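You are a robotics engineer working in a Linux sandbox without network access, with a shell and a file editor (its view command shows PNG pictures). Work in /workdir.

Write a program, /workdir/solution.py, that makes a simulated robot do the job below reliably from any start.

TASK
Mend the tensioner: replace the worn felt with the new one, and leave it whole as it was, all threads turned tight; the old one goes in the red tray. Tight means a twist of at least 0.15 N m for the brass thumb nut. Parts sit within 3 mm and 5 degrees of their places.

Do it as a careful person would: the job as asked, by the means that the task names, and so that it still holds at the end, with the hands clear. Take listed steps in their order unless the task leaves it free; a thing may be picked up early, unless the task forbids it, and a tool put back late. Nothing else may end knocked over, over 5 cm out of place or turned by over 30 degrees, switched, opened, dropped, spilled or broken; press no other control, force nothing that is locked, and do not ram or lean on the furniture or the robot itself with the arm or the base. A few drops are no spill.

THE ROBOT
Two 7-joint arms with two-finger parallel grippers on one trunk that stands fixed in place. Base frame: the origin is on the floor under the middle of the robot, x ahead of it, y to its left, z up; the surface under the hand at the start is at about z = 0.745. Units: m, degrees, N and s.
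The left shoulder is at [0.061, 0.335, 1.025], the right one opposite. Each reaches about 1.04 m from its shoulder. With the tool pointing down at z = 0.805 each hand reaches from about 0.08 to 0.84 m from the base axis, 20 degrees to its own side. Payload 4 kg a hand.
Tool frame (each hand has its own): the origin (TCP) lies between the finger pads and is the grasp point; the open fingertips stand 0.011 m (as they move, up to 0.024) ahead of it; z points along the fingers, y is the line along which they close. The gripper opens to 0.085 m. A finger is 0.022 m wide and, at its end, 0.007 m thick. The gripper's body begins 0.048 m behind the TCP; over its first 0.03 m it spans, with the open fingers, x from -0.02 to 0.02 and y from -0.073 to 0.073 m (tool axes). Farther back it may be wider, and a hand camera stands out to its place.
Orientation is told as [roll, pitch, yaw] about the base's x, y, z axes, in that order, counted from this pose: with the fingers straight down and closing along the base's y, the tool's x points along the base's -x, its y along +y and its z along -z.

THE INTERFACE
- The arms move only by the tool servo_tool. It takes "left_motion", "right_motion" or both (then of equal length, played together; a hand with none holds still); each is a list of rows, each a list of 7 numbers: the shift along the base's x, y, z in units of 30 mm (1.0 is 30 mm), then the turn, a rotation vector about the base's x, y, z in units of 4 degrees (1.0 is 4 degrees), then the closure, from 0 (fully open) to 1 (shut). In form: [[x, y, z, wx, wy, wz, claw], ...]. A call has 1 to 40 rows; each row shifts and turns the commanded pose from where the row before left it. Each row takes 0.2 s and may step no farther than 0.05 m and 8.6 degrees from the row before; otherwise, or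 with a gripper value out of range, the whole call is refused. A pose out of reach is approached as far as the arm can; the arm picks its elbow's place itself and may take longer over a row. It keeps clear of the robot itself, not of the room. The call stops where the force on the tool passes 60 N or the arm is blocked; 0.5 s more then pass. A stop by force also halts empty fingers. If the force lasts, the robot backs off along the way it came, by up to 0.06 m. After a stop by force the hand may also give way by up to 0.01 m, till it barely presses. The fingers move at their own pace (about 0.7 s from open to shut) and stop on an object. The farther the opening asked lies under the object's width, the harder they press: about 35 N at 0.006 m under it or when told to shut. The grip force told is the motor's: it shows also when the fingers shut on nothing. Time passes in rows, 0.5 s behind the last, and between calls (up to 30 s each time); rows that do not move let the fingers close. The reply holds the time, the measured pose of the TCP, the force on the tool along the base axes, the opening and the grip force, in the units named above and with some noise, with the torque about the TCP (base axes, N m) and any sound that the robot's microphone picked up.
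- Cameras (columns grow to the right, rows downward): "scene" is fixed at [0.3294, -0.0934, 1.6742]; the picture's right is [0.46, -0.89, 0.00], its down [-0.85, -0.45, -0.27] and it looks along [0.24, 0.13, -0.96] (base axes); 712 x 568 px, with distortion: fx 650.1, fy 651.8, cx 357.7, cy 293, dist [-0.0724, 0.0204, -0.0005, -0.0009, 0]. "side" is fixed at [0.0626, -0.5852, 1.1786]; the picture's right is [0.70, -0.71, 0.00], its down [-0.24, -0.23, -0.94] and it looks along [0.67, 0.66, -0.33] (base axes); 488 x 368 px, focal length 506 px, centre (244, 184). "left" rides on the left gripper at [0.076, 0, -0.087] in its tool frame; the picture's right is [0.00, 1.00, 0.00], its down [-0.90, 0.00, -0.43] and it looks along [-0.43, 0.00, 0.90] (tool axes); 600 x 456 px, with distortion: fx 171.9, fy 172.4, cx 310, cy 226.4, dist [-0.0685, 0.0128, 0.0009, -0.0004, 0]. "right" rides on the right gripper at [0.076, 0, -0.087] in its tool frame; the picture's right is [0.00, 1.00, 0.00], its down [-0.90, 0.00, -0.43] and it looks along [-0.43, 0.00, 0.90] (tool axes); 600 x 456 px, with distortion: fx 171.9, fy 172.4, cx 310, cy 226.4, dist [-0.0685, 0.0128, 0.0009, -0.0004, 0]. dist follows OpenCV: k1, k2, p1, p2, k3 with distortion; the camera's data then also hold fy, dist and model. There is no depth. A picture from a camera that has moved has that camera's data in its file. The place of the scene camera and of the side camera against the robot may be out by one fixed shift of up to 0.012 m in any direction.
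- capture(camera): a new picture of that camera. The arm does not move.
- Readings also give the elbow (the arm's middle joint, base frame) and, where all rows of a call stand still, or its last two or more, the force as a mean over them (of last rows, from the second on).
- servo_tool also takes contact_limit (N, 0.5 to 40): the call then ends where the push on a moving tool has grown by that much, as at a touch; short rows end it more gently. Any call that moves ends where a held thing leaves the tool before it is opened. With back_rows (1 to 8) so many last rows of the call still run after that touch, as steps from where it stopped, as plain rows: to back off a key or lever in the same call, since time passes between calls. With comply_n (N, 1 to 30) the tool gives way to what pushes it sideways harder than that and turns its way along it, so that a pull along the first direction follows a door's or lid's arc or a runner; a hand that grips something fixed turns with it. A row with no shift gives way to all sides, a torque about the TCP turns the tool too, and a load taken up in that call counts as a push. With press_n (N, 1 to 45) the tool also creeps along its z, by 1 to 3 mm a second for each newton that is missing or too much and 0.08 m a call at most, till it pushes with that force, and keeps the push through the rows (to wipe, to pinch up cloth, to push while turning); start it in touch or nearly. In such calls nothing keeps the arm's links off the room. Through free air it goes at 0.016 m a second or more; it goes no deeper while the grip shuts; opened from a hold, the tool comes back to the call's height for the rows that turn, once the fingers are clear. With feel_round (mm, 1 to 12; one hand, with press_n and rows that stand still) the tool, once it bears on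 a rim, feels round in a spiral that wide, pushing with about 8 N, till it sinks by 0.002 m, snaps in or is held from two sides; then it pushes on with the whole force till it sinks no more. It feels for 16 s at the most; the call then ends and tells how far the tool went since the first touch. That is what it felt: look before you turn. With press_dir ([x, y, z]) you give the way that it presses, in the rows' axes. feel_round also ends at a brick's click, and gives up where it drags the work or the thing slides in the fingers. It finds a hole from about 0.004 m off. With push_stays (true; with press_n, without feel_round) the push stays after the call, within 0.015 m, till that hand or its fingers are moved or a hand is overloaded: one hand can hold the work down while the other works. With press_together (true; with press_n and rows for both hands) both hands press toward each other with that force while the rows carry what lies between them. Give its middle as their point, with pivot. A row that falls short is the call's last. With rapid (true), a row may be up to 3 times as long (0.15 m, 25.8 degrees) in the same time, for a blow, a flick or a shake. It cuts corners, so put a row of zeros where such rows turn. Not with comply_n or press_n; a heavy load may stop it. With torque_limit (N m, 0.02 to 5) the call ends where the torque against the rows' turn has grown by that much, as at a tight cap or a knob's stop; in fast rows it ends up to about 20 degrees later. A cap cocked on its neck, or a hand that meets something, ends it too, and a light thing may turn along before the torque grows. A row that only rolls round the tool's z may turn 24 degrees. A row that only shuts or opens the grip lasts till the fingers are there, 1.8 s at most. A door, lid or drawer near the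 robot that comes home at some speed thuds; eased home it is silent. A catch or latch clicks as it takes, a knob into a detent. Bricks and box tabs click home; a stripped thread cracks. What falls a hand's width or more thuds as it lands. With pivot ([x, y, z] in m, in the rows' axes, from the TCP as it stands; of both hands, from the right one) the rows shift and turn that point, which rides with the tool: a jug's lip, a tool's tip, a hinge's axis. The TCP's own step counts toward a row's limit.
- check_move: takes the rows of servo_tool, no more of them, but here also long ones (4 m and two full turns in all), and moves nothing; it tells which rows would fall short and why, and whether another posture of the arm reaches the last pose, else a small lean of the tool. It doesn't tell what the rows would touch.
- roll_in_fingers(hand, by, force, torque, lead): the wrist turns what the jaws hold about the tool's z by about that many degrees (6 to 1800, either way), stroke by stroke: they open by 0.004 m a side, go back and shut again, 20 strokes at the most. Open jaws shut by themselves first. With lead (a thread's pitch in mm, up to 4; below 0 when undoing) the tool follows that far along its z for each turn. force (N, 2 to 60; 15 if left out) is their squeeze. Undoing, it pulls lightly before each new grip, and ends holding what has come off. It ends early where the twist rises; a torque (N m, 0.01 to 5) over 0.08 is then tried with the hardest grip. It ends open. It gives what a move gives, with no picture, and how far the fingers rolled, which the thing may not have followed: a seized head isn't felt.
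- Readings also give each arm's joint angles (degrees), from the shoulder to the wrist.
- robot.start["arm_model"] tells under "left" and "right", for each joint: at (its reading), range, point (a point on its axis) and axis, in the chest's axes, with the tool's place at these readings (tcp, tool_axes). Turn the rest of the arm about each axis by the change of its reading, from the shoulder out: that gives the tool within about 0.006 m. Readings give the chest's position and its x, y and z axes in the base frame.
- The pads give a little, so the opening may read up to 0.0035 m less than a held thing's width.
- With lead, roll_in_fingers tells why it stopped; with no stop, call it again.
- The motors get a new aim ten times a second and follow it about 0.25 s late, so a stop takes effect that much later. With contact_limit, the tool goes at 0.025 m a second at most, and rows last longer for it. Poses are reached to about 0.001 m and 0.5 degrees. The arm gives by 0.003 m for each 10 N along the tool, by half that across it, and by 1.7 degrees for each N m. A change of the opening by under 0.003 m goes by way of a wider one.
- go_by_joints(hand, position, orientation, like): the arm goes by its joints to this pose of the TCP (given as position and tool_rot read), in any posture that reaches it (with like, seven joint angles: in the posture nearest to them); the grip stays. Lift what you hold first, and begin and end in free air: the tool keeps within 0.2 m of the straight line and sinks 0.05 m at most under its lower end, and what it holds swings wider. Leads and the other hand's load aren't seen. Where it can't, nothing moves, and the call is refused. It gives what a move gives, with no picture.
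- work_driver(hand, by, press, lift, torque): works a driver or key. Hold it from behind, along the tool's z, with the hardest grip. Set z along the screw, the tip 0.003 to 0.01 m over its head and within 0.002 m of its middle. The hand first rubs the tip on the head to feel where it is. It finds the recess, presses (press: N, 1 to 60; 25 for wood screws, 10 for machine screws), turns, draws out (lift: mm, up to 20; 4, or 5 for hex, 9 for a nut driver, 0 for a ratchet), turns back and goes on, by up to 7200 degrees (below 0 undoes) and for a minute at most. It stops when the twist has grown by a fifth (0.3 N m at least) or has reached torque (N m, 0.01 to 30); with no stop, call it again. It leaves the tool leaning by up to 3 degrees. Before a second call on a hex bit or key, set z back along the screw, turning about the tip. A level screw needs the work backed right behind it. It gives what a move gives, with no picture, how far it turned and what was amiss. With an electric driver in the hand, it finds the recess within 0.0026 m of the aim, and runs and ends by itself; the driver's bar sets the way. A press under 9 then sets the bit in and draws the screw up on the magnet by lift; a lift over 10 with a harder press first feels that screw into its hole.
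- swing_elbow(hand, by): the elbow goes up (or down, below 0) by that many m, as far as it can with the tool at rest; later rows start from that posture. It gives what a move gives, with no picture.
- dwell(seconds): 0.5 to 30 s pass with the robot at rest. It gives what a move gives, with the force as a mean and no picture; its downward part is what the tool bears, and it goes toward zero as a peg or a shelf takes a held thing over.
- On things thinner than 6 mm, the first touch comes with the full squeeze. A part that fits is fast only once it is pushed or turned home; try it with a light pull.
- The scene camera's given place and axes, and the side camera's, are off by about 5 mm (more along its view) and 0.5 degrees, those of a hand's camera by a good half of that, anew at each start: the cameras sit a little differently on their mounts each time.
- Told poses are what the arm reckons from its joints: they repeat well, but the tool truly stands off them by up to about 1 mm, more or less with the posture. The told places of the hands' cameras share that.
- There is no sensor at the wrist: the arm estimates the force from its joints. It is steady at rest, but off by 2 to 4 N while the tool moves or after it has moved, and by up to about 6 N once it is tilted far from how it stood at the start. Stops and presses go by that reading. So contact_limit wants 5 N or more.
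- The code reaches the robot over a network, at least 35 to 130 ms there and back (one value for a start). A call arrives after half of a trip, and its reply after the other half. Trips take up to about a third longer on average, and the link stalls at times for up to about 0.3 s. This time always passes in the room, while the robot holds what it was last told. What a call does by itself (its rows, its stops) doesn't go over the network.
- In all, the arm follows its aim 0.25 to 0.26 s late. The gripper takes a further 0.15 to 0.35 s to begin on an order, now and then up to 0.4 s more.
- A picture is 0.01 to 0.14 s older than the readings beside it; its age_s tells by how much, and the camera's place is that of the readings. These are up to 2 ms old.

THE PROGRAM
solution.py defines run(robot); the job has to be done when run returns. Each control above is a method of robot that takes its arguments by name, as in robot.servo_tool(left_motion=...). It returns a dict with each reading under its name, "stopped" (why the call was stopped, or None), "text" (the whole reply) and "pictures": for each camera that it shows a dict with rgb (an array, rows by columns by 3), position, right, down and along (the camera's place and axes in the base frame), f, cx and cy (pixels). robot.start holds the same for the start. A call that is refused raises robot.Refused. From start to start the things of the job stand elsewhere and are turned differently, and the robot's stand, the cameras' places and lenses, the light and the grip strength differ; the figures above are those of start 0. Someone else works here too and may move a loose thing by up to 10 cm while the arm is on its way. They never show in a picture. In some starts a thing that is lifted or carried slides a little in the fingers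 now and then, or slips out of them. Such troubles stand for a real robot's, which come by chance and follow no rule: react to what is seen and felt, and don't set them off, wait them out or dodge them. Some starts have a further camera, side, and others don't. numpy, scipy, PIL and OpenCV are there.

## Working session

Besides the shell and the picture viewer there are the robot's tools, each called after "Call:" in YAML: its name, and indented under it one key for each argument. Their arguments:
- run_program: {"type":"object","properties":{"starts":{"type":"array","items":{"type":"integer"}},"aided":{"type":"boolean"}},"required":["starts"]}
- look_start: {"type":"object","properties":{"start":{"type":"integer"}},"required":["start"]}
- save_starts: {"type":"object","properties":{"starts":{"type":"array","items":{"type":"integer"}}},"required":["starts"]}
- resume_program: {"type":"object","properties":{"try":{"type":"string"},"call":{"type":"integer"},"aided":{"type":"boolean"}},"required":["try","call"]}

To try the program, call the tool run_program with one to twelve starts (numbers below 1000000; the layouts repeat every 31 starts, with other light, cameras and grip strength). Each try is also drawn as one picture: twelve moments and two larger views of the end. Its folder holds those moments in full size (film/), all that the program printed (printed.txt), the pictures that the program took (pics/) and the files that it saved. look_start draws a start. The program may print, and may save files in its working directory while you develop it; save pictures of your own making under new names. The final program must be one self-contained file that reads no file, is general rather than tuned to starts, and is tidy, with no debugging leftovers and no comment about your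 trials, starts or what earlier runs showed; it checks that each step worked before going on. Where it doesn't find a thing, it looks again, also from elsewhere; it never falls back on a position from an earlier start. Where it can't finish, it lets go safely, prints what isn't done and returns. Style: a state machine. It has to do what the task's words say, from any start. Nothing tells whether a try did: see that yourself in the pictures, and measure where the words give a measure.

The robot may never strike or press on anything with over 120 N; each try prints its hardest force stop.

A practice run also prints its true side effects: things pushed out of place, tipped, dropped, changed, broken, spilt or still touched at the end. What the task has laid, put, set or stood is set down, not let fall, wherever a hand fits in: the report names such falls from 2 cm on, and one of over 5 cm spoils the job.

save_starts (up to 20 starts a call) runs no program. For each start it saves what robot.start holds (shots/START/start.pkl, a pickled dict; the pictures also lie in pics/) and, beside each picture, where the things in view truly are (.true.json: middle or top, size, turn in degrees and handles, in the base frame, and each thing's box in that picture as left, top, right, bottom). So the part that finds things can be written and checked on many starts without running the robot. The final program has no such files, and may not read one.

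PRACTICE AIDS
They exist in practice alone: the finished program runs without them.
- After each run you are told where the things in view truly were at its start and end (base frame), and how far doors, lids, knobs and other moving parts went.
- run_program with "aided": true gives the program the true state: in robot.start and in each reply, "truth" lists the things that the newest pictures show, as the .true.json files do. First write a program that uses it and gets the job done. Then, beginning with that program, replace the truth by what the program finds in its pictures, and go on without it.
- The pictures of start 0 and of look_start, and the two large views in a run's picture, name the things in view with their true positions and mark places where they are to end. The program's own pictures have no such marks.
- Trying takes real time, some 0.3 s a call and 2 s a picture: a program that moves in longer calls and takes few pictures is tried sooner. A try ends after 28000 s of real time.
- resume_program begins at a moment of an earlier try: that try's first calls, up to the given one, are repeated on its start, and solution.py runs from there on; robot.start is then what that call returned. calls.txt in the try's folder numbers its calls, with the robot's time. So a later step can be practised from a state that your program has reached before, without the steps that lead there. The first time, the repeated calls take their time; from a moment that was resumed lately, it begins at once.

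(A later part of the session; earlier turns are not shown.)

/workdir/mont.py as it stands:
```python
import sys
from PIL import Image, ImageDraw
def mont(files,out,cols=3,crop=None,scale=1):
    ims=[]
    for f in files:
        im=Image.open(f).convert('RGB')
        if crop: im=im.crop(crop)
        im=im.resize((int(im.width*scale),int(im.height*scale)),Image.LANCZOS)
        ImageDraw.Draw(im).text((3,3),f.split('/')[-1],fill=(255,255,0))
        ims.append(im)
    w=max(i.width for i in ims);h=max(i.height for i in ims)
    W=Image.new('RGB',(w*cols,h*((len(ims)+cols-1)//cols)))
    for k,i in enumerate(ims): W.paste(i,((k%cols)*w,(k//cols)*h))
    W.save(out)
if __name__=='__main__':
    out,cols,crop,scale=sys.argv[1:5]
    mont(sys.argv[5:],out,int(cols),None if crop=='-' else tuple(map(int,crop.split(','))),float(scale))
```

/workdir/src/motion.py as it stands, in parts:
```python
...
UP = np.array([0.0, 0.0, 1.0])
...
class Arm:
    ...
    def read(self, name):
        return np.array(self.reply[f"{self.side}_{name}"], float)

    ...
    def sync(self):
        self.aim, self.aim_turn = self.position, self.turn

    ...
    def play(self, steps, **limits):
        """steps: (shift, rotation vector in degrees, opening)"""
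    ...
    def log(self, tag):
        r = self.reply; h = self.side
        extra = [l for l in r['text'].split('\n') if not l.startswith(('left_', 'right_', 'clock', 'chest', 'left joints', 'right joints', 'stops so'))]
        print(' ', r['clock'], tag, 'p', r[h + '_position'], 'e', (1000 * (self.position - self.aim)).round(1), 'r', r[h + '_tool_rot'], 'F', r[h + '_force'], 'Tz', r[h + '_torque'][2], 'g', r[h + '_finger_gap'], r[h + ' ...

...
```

View /workdir/v/a.png

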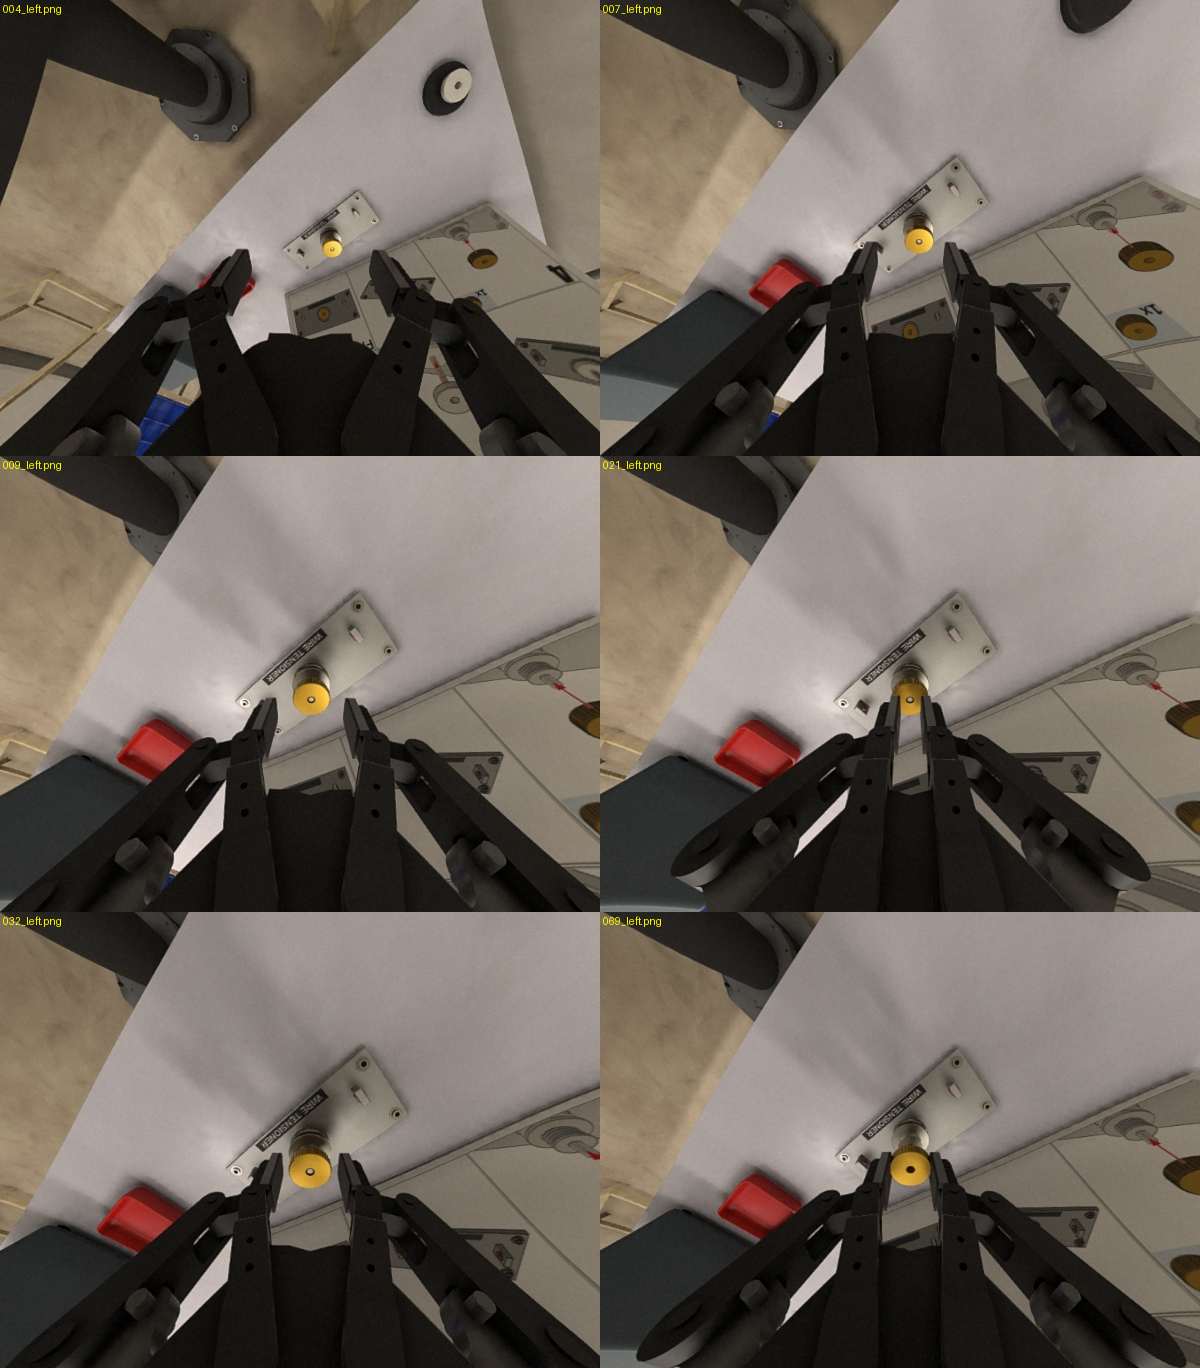

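```bash
cd /workdir; cat > src/t_screw.py <<'EOF'

def run(robot):
    a=Arm.__new__(Arm); a.robot=robot; a.side='left'; a.reply=robot.start; a.opening=0.022; a.sync()
    o=np.zeros(3); O,C=0.039,0.024
    def tr():
        r=robot.capture(camera='left')
        print('CAP',[(t['name'][:9],t['centre'],t['tilt'],t['yaw']) for t in r.get('truth',[]) if t['name'] in('brass thumb nut',)])
    def pull():
        z=a.position[2]
        a.play([(0.004*UP,o,C)]+[(o,o,C)]*2); print('rise',round(1000*(a.position[2]-z),2))
        a.play([(-0.004*UP,o,C)]+[(o,o,C)]*1)
    a.play([(-UP*0.001/15,-24*UP,C)]*5, press_n=5, press_dir=[0,0,-1]); tr()
    pull(); tr()
    for k in range(20):
        a.play([(o,o,O)]+[(o,24*UP,O)]*5+[(o,o,C)])
        s=a.play([(-UP*0.001/15,-24*UP,C)]*5, torque_limit=0.3)
        if k<3: pull()
        if k%4==0 or s or k>14: tr()
        if s: break
    a.play([(o,o,O)])
    d=((-41-a.read('tool_rot')[2]+180)%360)-180
    a.play([(o,d/6*UP,O)]*6)
    for k in range(2):
        a.reply=robot.roll_in_fingers(hand='left',by=100,force=20,torque=0.3,lead=1); a.sync(); a.log('roll'); print(a.reply['text'][-600:]); tr()
EOF
cat src/motion.py src/t_screw.py > solution.py; grep -n "roll" runs/006_start0/solution.py | head; grep -n -i "roll" runs/006_start0/printed.txt | cut -c1-500 | head
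```

```text
49:    def roll(s,**kw):
50:        s.r=s.robot.roll_in_fingers(hand=s.h,**kw); s.show('roll %s'%kw,True)
65:    x.roll(by=-180,lead=-1.0); x.cap(names=ALL); x.cap('side')
66:    x.roll(by=-360,lead=-1.0,torque=0.6); x.cap(names=ALL)
68:        x.roll(by=-1800,lead=-1.0); x.cap(names=ALL); x.cap('side')
19:roll {'by': -180, 'lead': -1.0} t 53.8 p [0.67, 0.0101, 0.8052] rot [-0.1, -0.3, -55.5] F [0.8, -1.5, -1.7] T [0.09, 0.19, 0.02] gap 0.0448 gf 0.0 q [34.0, 66.4, 22.6, 40.0, -21.5, 76.1, -143.7] el [0.3841, 0.1189, 1.1909] stop None
20:   TEXT: ['fingers rolled: -180.0', 'strokes: 3']
25:roll {'by': -360, 'lead': -1.0, 'torque': 0.6} t 92.2 p [0.6699, 0.0098, 0.8064] rot [0.1, -0.6, -55.5] F [1.4, -1.5, -1.9] T [0.1, 0.19, -0.06] gap 0.0448 gf 0.1 q [34.1, 66.0, 22.6, 40.6, -21.5, 75.6, -143.7] el [0.3819, 0.119, 1.194] stop None
26:   TEXT: ['fingers rolled: -360.0', 'strokes: 3']
31:roll {'by': -1800, 'lead': -1.0} t 164.2 p [0.6693, 0.0104, 0.8089] rot [0.6, -0.8, -35.7] F [0.9, -1.2, -0.1] T [0.09, -0.05, -0.09] gap 0.0445 gf 0.0 q [35.7, 65.7, 26.2, 41.7, -24.2, 75.4, -162.5] el [0.376, 0.1108, 1.1953] stop None
32:   TEXT: ['fingers rolled: -740.0', 'strokes: 5']
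37:roll {'by': -1800, 'lead': -1.0} t 235.4 p [0.6689, 0.0104, 0.8105] rot [1.2, -1.1, -35.6] F [0.7, 0.6, -1.5] T [-0.26, 0.03, -0.13] gap 0.0445 gf 0.1 q [36.2, 65.3, 26.7, 42.5, -24.1, 74.7, -162.6] el [0.3729, 0.1081, 1.1981] stop None
38:   TEXT: ['fingers rolled: -720.0', 'strokes: 5']
```

Call:
resume_program:
  try: "runs/008_start11"
  call: 161
  aided: true

```text
start 11: the program ran to its end; ended at 413 s after 60 calls; force stops 0; side effects: none; picture: runs/009_start11/film.png
truly, at the start (base frame, m): new felt middle [0.601, 0.413, 0.766], turned -68.0 degrees; sprung pressure disc middle [0.67, 0.16, 0.772], turned -90.0 degrees; brass thumb nut middle [0.67, 0.16, 0.786], turned -90.0 degrees; worn felt middle [0.67, 0.16, 0.762], turned -90.0 degrees; scrap dish top [0.62, -0.07, 0.749], turned -90.0 degrees; felt holder middle [0.601, 0.413, 0.759], turned -68.0 degrees; red tray middle [0.62, -0.07, 0.755], turned -90.0 degrees; coil turns tester middle [0.615, -0.292, 0.802], turned 0.0 degrees; tensioner leaflet middle [0.853, 0.186, 0.878], turned -101.0 degrees
truly, at the end (base frame, m): new felt middle [0.669, 0.16, 0.762], turned -91.0 degrees; sprung pressure disc middle [0.67, 0.161, 0.772], turned -86.0 degrees; brass thumb nut middle [0.67, 0.16, 0.786], turned -121.0 degrees; worn felt middle [0.62, -0.07, 0.752], turned -107.0 degrees; scrap dish top [0.62, -0.07, 0.749], turned -90.0 degrees; tensioner leaflet middle [0.853, 0.186, 0.878], turned -101.0 degrees; red tray middle [0.62, -0.07, 0.755], turned -90.0 degrees; felt holder middle [0.601, 0.413, 0.759], turned -68.0 degrees; tester power slider middle [0.565, -0.37, 0.783], slid to 0.0 (shut 0.0, open 0.018); coil turns tester middle [0.615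, -0.292, 0.802], turned 0.0 degrees; blue test button middle [0.639, -0.37, 0.776], slid to -0.0 (shut 0.0, open 0.003)
truly, parts that move: tester power slider slides from 0 (shut) to 18 (open) mm: 0 at the start, 0 to 0 on the way, 0 at the end; blue test button slides from 0 (shut) to 3 (open) mm: -0 at the start, -0 to -0 on the way, -0 at the end
.1604, 0.7996] e [ 0.4  0.4 -5.3] r [0.1, 0.0, -41.0] F [-1.4, -1.0, -0.7] Tz -0.05 g 0.0289 19.7 el 0.1 q7 -127.4 
  386.0 play5 {'torque_limit': 0.3} p [0.67, 0.1603, 0.7986] e [ 0.6  0.3 -6. ] r [0.1, 0.3, -108.7] F [-1.1, -0.2, -0.4] Tz -0.14 g 0.0297 22.8 el 0.21 q7 -81.6 ['stopped in row 4 (left hand): the torque grew by the amount asked; the commanded pose is now the measured one']
CAP [('brass thu', [0.67, 0.16, 0.786], 0, -113.0)]
  387.2 play1  p [0.6701, 0.1603, 0.7986] e [0.1 0.  0. ] r [0.1, 0.3, -108.7] F [-0.5, -0.6, -1.2] Tz -0.06 g 0.0389 0.1 el 0.21 q7 -81.7 
  389.1 play6  p [0.6695, 0.1601, 0.7989] e [-0.5 -0.2  0.3] r [-0.1, 0.3, -40.6] F [-1.3, 0.5, -0.8] Tz 0.01 g 0.0389 0.1 el 0.18 q7 -141.5 
  401.1 roll p [0.6701, 0.16, 0.7991] e [0. 0. 0.] r [-0.1, 0.2, -42.7] F [-0.9, 0.0, -0.3] Tz -0.04 g 0.044 0.0 el 0.18 q7 -139.6 ['fingers rolled: 1.0', 'strokes: 2', 'stopped: the twist at the wrist rose to the torque asked for']
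, 58.6, 25.0, 60.3, -23.2, 65.7, -139.6]
left_elbow: [0.3871, 0.177, 1.241]
right_position: [0.3603, -0.4193, 1.0997]
right_tool_rot: [0.1, -0.2, -0.2]
right_force: [0.4, 1.4, -1.2]
right_mean force: [0.31, 1.36, -1.33]
right_torque: [-0.07, -0.16, -0.01]
right_finger_gap: 0.0853
right_grip_force: 0.1
right_joint angles: [-75.9, 42.2, -114.2, 95.2, 38.8, 101.8, 144.0]
right_elbow: [0.114, -0.6041, 1.34]
chest position: [0.0001, 0.0, 1.0247]
chest axes: [[1.0, 0.0, 0.0], [0.0, 1.0, 0.0], [0.0, 0.0, 1.0]]
fingers rolled: 1.0
strokes: 2
stopped: the twist at the wrist rose to the torque asked for
CAP [('brass thu', [0.67, 0.16, 0.786], 0, -118.0)]
  412.8 roll p [0.6702, 0.1598, 0.7991] e [0. 0. 0.] r [0.0, 0.3, -45.1] F [-0.4, -0.9, -0.9] Tz -0.06 g 0.044 0.1 el 0.18 q7 -137.6 ['fingers rolled: 1.0', 'strokes: 2', 'stopped: the twist at the wrist rose to the torque asked for']
0, 58.6, 24.6, 60.3, -22.8, 65.6, -137.6]
left_elbow: [0.387, 0.178, 1.242]
right_position: [0.3603, -0.4193, 1.0997]
right_tool_rot: [0.1, -0.2, -0.2]
right_force: [-0.2, 0.3, -1.2]
right_mean force: [-0.02, 0.49, -1.2]
right_torque: [-0.02, -0.27, 0.05]
right_finger_gap: 0.0853
right_grip_force: 0.1
right_joint angles: [-75.9, 42.2, -114.2, 95.2, 38.8, 101.8, 144.0]
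right_elbow: [0.114, -0.6041, 1.34]
chest position: [0.0001, 0.0, 1.0247]
chest axes: [[1.0, 0.0, 0.0], [0.0, 1.0, 0.0], [0.0, 0.0, 1.0]]
fingers rolled: 1.0
strokes: 2
stopped: the twist at the wrist rose to the torque asked for
CAP [('brass thu', [0.67, 0.16, 0.786], 0, -121.0)]
```

```bash
cd /workdir; cut -c1-260 runs/009_start11/printed.txt | grep -v "^right_\|^left_\|^chest" | head -90
```

```text
  271.4 play5 {'press_n': 5, 'press_dir': [0, 0, -1]} p [0.6694, 0.16, 0.8106] e [-0.7  0.2  0. ] r [0.1, -0.1, -160.9] F [-2.2, -1.7, 3.2] Tz -0.09 g 0.0289 24.5 el 0.23 q7 -32.9 
CAP [('brass thu', [0.67, 0.16, 0.792], 0, 154.0)]
  272.6 play3  p [0.6694, 0.16, 0.8106] e [ 0.  0. -4.] r [0.0, -0.1, -160.8] F [-1.6, -2.1, -4.6] Tz -0.12 g 0.0289 24.2 el 0.23 q7 -33.0 
rise 0.0
  273.6 play2  p [0.6694, 0.16, 0.8106] e [0. 0. 0.] r [0.1, -0.1, -160.8] F [-4.1, -1.0, 1.3] Tz -0.14 g 0.0289 25.1 el 0.23 q7 -33.0 
CAP [('brass thu', [0.67, 0.16, 0.792], 0, 154.0)]
  277.9 play7  p [0.6696, 0.1603, 0.8079] e [ 0.2  0.3 -2.7] r [0.0, 0.1, -40.9] F [-0.5, -0.4, -0.1] Tz -0.13 g 0.0289 20.0 el 0.1 q7 -127.6 
  280.0 play5 {'torque_limit': 0.3} p [0.6702, 0.1601, 0.8075] e [ 0.8  0.1 -2.8] r [-0.2, 0.1, -161.0] F [0.0, -1.6, -1.1] Tz -0.07 g 0.0289 19.7 el 0.3 q7 -47.1 
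  281.1 play3  p [0.6702, 0.1601, 0.8075] e [ 0.8  0.1 -6.8] r [-0.2, 0.1, -161.0] F [1.9, -2.2, -7.4] Tz 0.0 g 0.0289 19.5 el 0.3 q7 -47.0 
rise 0.0
  282.1 play2  p [0.6702, 0.1601, 0.8075] e [ 0.8  0.1 -2.8] r [-0.2, 0.1, -161.0] F [-0.7, -1.0, -0.8] Tz -0.03 g 0.0289 19.7 el 0.3 q7 -47.0 
CAP [('brass thu', [0.67, 0.16, 0.792], 0, 34.0)]
  285.7 play7  p [0.6696, 0.1604, 0.8078] e [ 0.2  0.4 -2.5] r [0.1, 0.0, -40.9] F [0.0, -0.8, -2.2] Tz -0.11 g 0.0289 20.0 el 0.1 q7 -127.2 
  287.7 play5 {'torque_limit': 0.3} p [0.6703, 0.1602, 0.8073] e [ 0.9  0.2 -2.6] r [-0.2, 0.2, -161.2] F [-0.5, -0.8, -0.3] Tz -0.09 g 0.0289 20.2 el 0.3 q7 -47.0 
  288.9 play3  p [0.6703, 0.1602, 0.8073] e [ 0.9  0.2 -6.6] r [-0.2, 0.1, -161.1] F [2.0, -1.6, -10.3] Tz -0.12 g 0.0289 19.7 el 0.3 q7 -47.0 
rise 0.0
  289.8 play2  p [0.6703, 0.1602, 0.8073] e [ 0.9  0.2 -2.6] r [-0.2, 0.1, -161.1] F [-1.3, -0.3, -1.1] Tz -0.13 g 0.0289 19.3 el 0.3 q7 -46.9 
  293.6 play7  p [0.6699, 0.1605, 0.8072] e [ 0.5  0.5 -2.7] r [-0.4, 0.0, -40.7] F [-0.6, -0.5, -0.8] Tz -0.03 g 0.0289 19.7 el 0.1 q7 -127.4 
  295.9 play5 {'torque_limit': 0.3} p [0.6702, 0.1602, 0.8069] e [ 0.8  0.2 -2.7] r [-0.1, 0.0, -160.9] F [-0.6, -1.0, 0.0] Tz -0.13 g 0.0289 19.7 el 0.3 q7 -47.6 
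  297.0 play3  p [0.6702, 0.1602, 0.8069] e [ 0.8  0.2 -6.7] r [-0.1, 0.0, -160.9] F [1.4, -1.8, -8.5] Tz -0.13 g 0.0289 19.8 el 0.3 q7 -47.5 
rise 0.0
  297.9 play2  p [0.6702, 0.1602, 0.8069] e [ 0.8  0.2 -2.7] r [-0.1, 0.1, -160.9] F [-0.7, -1.0, -1.6] Tz -0.15 g 0.0289 19.7 el 0.3 q7 -47.5 
  301.6 play7  p [0.6701, 0.1603, 0.8065] e [ 0.7  0.3 -3.1] r [0.1, 0.0, -41.0] F [-0.5, -0.2, -0.6] Tz -0.04 g 0.0289 20.2 el 0.1 q7 -127.2 
  303.6 play5 {'torque_limit': 0.3} p [0.6699, 0.1602, 0.8062] e [ 0.5  0.2 -3.1] r [-0.2, 0.2, -161.0] F [-1.2, -1.7, -0.6] Tz -0.12 g 0.0289 19.3 el 0.3 q7 -47.4 
  307.2 play7  p [0.6696, 0.1604, 0.8057] e [ 0.2  0.4 -3.6] r [0.1, -0.1, -40.8] F [1.2, -0.9, -0.8] Tz -0.03 g 0.0289 20.2 el 0.1 q7 -127.1 
  309.2 play5 {'torque_limit': 0.3} p [0.6701, 0.1602, 0.8053] e [ 0.7  0.2 -3.6] r [-0.1, 0.2, -161.2] F [0.4, -2.0, -0.6] Tz -0.1 g 0.0289 20.3 el 0.3 q7 -47.1 
CAP [('brass thu', [0.67, 0.16, 0.79], 0, -86.0)]
  312.9 play7  p [0.6701, 0.1601, 0.8055] e [ 0.7  0.1 -3.4] r [-0.2, -0.2, -40.8] F [0.0, -1.3, -0.7] Tz -0.11 g 0.0289 19.9 el 0.1 q7 -127.2 
  315.0 play5 {'torque_limit': 0.3} p [0.6696, 0.16, 0.8052] e [ 0.2  0.  -3.4] r [0.0, 0.0, -160.9] F [0.6, -1.2, 0.0] Tz 0.08 g 0.0289 19.3 el 0.3 q7 -47.3 
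  318.6 play7  p [0.6699, 0.1599, 0.8048] e [ 0.5 -0.1 -3.8] r [0.1, -0.1, -40.7] F [-0.7, 0.1, -0.9] Tz -0.06 g 0.0289 19.5 el 0.1 q7 -127.4 
  320.6 play5 {'torque_limit': 0.3} p [0.6697, 0.1598, 0.8045] e [ 0.3 -0.2 -3.8] r [-0.2, 0.1, -161.0] F [-0.8, -1.5, -0.8] Tz -0.12 g 0.0289 19.8 el 0.3 q7 -47.6 
  324.3 play7  p [0.6696, 0.1602, 0.8043] e [ 0.2  0.2 -4. ] r [0.1, 0.0, -40.8] F [-0.2, -1.0, -1.4] Tz 0.05 g 0.0289 19.9 el 0.1 q7 -127.4 
  326.3 play5 {'torque_limit': 0.3} p [0.6701, 0.16, 0.8042] e [ 0.7  0.  -3.7] r [-0.2, 0.2, -161.1] F [-0.5, -1.5, -1.6] Tz 0.0 g 0.0289 20.1 el 0.3 q7 -47.7 
  329.9 play7  p [0.6699, 0.1601, 0.804] e [ 0.5  0.1 -3.9] r [0.0, -0.2, -41.1] F [-0.8, 0.2, -0.2] Tz -0.08 g 0.0289 20.0 el 0.1 q7 -126.9 
  332.0 play5 {'torque_limit': 0.3} p [0.67, 0.1602, 0.8036] e [ 0.6  0.2 -4. ] r [-0.2, 0.0, -160.8] F [-0.1, -1.3, -0.2] Tz -0.06 g 0.0289 20.4 el 0.3 q7 -47.6 
CAP [('brass thu', [0.67, 0.16, 0.789], 0, 154.0)]
  335.6 play7  p [0.67, 0.1604, 0.8039] e [ 0.6  0.4 -3.7] r [0.1, -0.1, -41.0] F [-1.0, 0.0, -0.2] Tz -0.09 g 0.0289 19.9 el 0.1 q7 -127.2 
  337.6 play5 {'torque_limit': 0.3} p [0.67, 0.1602, 0.8035] e [ 0.6  0.2 -3.8] r [-0.1, 0.0, -161.1] F [-0.1, -1.9, -0.9] Tz -0.13 g 0.0289 19.9 el 0.3 q7 -47.5 
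  341.5 play7  p [0.6697, 0.1606, 0.8031] e [ 0.3  0.6 -4.2] r [0.0, 0.0, -41.1] F [-0.7, -1.7, -1.0] Tz -0.03 g 0.0289 20.0 el 0.1 q7 -127.2 
  343.5 play5 {'torque_limit': 0.3} p [0.6703, 0.1601, 0.8025] e [ 0.9  0.1 -4.4] r [-0.2, 0.2, -161.0] F [0.1, -0.8, -0.3] Tz -0.06 g 0.0289 20.1 el 0.3 q7 -47.9 
  347.3 play7  p [0.6698, 0.1604, 0.8026] e [ 0.4  0.4 -4.3] r [-0.2, 0.2, -40.8] F [-1.6, -1.6, 0.4] Tz -0.06 g 0.0289 20.0 el 0.1 q7 -127.6 
  349.4 play5 {'torque_limit': 0.3} p [0.6703, 0.1601, 0.8022] e [ 0.9  0.1 -4.4] r [-0.3, 0.1, -160.9] F [-0.2, -1.3, 0.8] Tz -0.06 g 0.0289 19.8 el 0.3 q7 -47.8 
  354.5 play7  p [0.6696, 0.1603, 0.8013] e [ 0.2  0.3 -5.3] r [-0.2, 0.1, -40.8] F [1.0, -1.0, 0.0] Tz 0.0 g 0.0289 20.1 el 0.1 q7 -127.6 
  356.5 play5 {'torque_limit': 0.3} p [0.6701, 0.1602, 0.8011] e [ 0.7  0.2 -5.2] r [-0.2, 0.2, -161.3] F [-0.5, -2.6, -0.7] Tz -0.09 g 0.0289 20.1 el 0.3 q7 -47.7 
CAP [('brass thu', [0.67, 0.16, 0.788], 0, 34.0)]
  360.9 play7  p [0.6697, 0.1604, 0.8023] e [ 0.3  0.4 -4. ] r [0.0, -0.1, -40.7] F [-0.8, -1.6, 2.3] Tz -0.03 g 0.0289 19.9 el 0.1 q7 -127.6 
  362.9 play5 {'torque_limit': 0.3} p [0.6701, 0.1602, 0.8018] e [ 0.7  0.2 -4.1] r [-0.1, 0.0, -161.1] F [-1.6, -1.2, 2.7] Tz -0.05 g 0.0289 20.0 el 0.3 q7 -47.7 
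  366.6 play7  p [0.6698, 0.1604, 0.8008] e [ 0.4  0.4 -5.1] r [0.0, 0.0, -40.8] F [-1.1, -1.1, -0.2] Tz -0.01 g 0.0289 19.4 el 0.1 q7 -127.6 
  368.6 play5 {'torque_limit': 0.3} p [0.6702, 0.1602, 0.8004] e [ 0.8  0.2 -5.2] r [-0.1, 0.0, -161.1] F [-0.5, -1.7, -1.1] Tz -0.05 g 0.0289 20.4 el 0.3 q7 -47.8 
  372.2 play7  p [0.6698, 0.1602, 0.8005] e [ 0.4  0.2 -5.1] r [-0.1, -0.1, -41.0] F [0.0, 0.7, 0.7] Tz -0.08 g 0.0289 20.3 el 0.1 q7 -127.1 
  374.3 play5 {'torque_limit': 0.3} p [0.6702, 0.16, 0.8002] e [ 0.8  0.  -5.1] r [-0.3, 0.1, -161.0] F [-1.0, -1.5, -0.6] Tz -0.1 g 0.0289 20.0 el 0.3 q7 -48.2 
CAP [('brass thu', [0.67, 0.16, 0.787], 0, 34.0)]
  378.1 play7  p [0.6699, 0.1603, 0.7996] e [ 0.5  0.3 -5.7] r [0.1, 0.0, -41.1] F [-1.1, -1.0, 0.0] Tz -0.02 g 0.0289 19.6 el 0.1 q7 -127.3 
  380.1 play5 {'torque_limit': 0.3} p [0.6699, 0.1602, 0.7993] e [ 0.5  0.2 -5.6] r [-0.2, 0.1, -161.1] F [-1.2, -1.9, -0.3] Tz -0.04 g 0.0289 19.7 el 0.3 q7 -48.1 
CAP [('brass thu', [0.67, 0.16, 0.786], 0, -86.0)]
  383.8 play7  p [0.6698, 0.1604, 0.7996] e [ 0.4  0.4 -5.3] r [0.1, 0.0, -41.0] F [-1.4, -1.0, -0.7] Tz -0.05 g 0.0289 19.7 el 0.1 q7 -127.4 
  386.0 play5 {'torque_limit': 0.3} p [0.67, 0.1603, 0.7986] e [ 0.6  0.3 -6. ] r [0.1, 0.3, -108.7] F [-1.1, -0.2, -0.4] Tz -0.14 g 0.0297 22.8 el 0.21 q7 -81.6 ['stopped in row 4 (left hand): the torque grew by the amount asked; the commanded pose is now the
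CAP [('brass thu', [0.67, 0.16, 0.786], 0, -113.0)]
  387.2 play1  p [0.6701, 0.1603, 0.7986] e [0.1 0.  0. ] r [0.1, 0.3, -108.7] F [-0.5, -0.6, -1.2] Tz -0.06 g 0.0389 0.1 el 0.21 q7 -81.7 
  389.1 play6  p [0.6695, 0.1601, 0.7989] e [-0.5 -0.2  0.3] r [-0.1, 0.3, -40.6] F [-1.3, 0.5, -0.8] Tz 0.01 g 0.0389 0.1 el 0.18 q7 -141.5 
  401.1 roll p [0.6701, 0.16, 0.7991] e [0. 0. 0.] r [-0.1, 0.2, -42.7] F [-0.9, 0.0, -0.3] Tz -0.04 g 0.044 0.0 el 0.18 q7 -139.6 ['fingers rolled: 1.0', 'strokes: 2', 'stopped: the twist at the wrist rose to the torque asked for']
, 58.6, 25.0, 60.3, -23.2, 65.7, -139.6]
fingers rolled: 1.0
strokes: 2
stopped: the twist at the wrist rose to the torque asked for
CAP [('brass thu', [0.67, 0.16, 0.786], 0, -118.0)]
  412.8 roll p [0.6702, 0.1598, 0.7991] e [0. 0. 0.] r [0.0, 0.3, -45.1] F [-0.4, -0.9, -0.9] Tz -0.06 g 0.044 0.1 el 0.18 q7 -137.6 ['fingers rolled: 1.0', 'strokes: 2', 'stopped: the twist at the wrist rose to the torque asked for']
0, 58.6, 24.6, 60.3, -22.8, 65.6, -137.6]
fingers rolled: 1.0
strokes: 2
stopped: the twist at the wrist rose to the torque asked for
CAP [('brass thu', [0.67, 0.16, 0.786], 0, -121.0)]
```

```bash
cd /workdir; P=runs/008_start11/pics; python3 mont.py v/a.png 4 235,150,385,300 2.6 $(for n in 009 032 066 069 072 076 079 081 085 087 090 093 097 099 102 107 109 112 114 116; do echo $P/${n}_left.png; done);  python3 mont.py v/b.png 4 235,150,385,300 2.6 $(for n in 119 122 124 127 129 135 139 145 149 151 153 159 163 168 171 175 177 180 184 190; do echo $P/${n}_left.png; done)
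```

```text
(no output)
```

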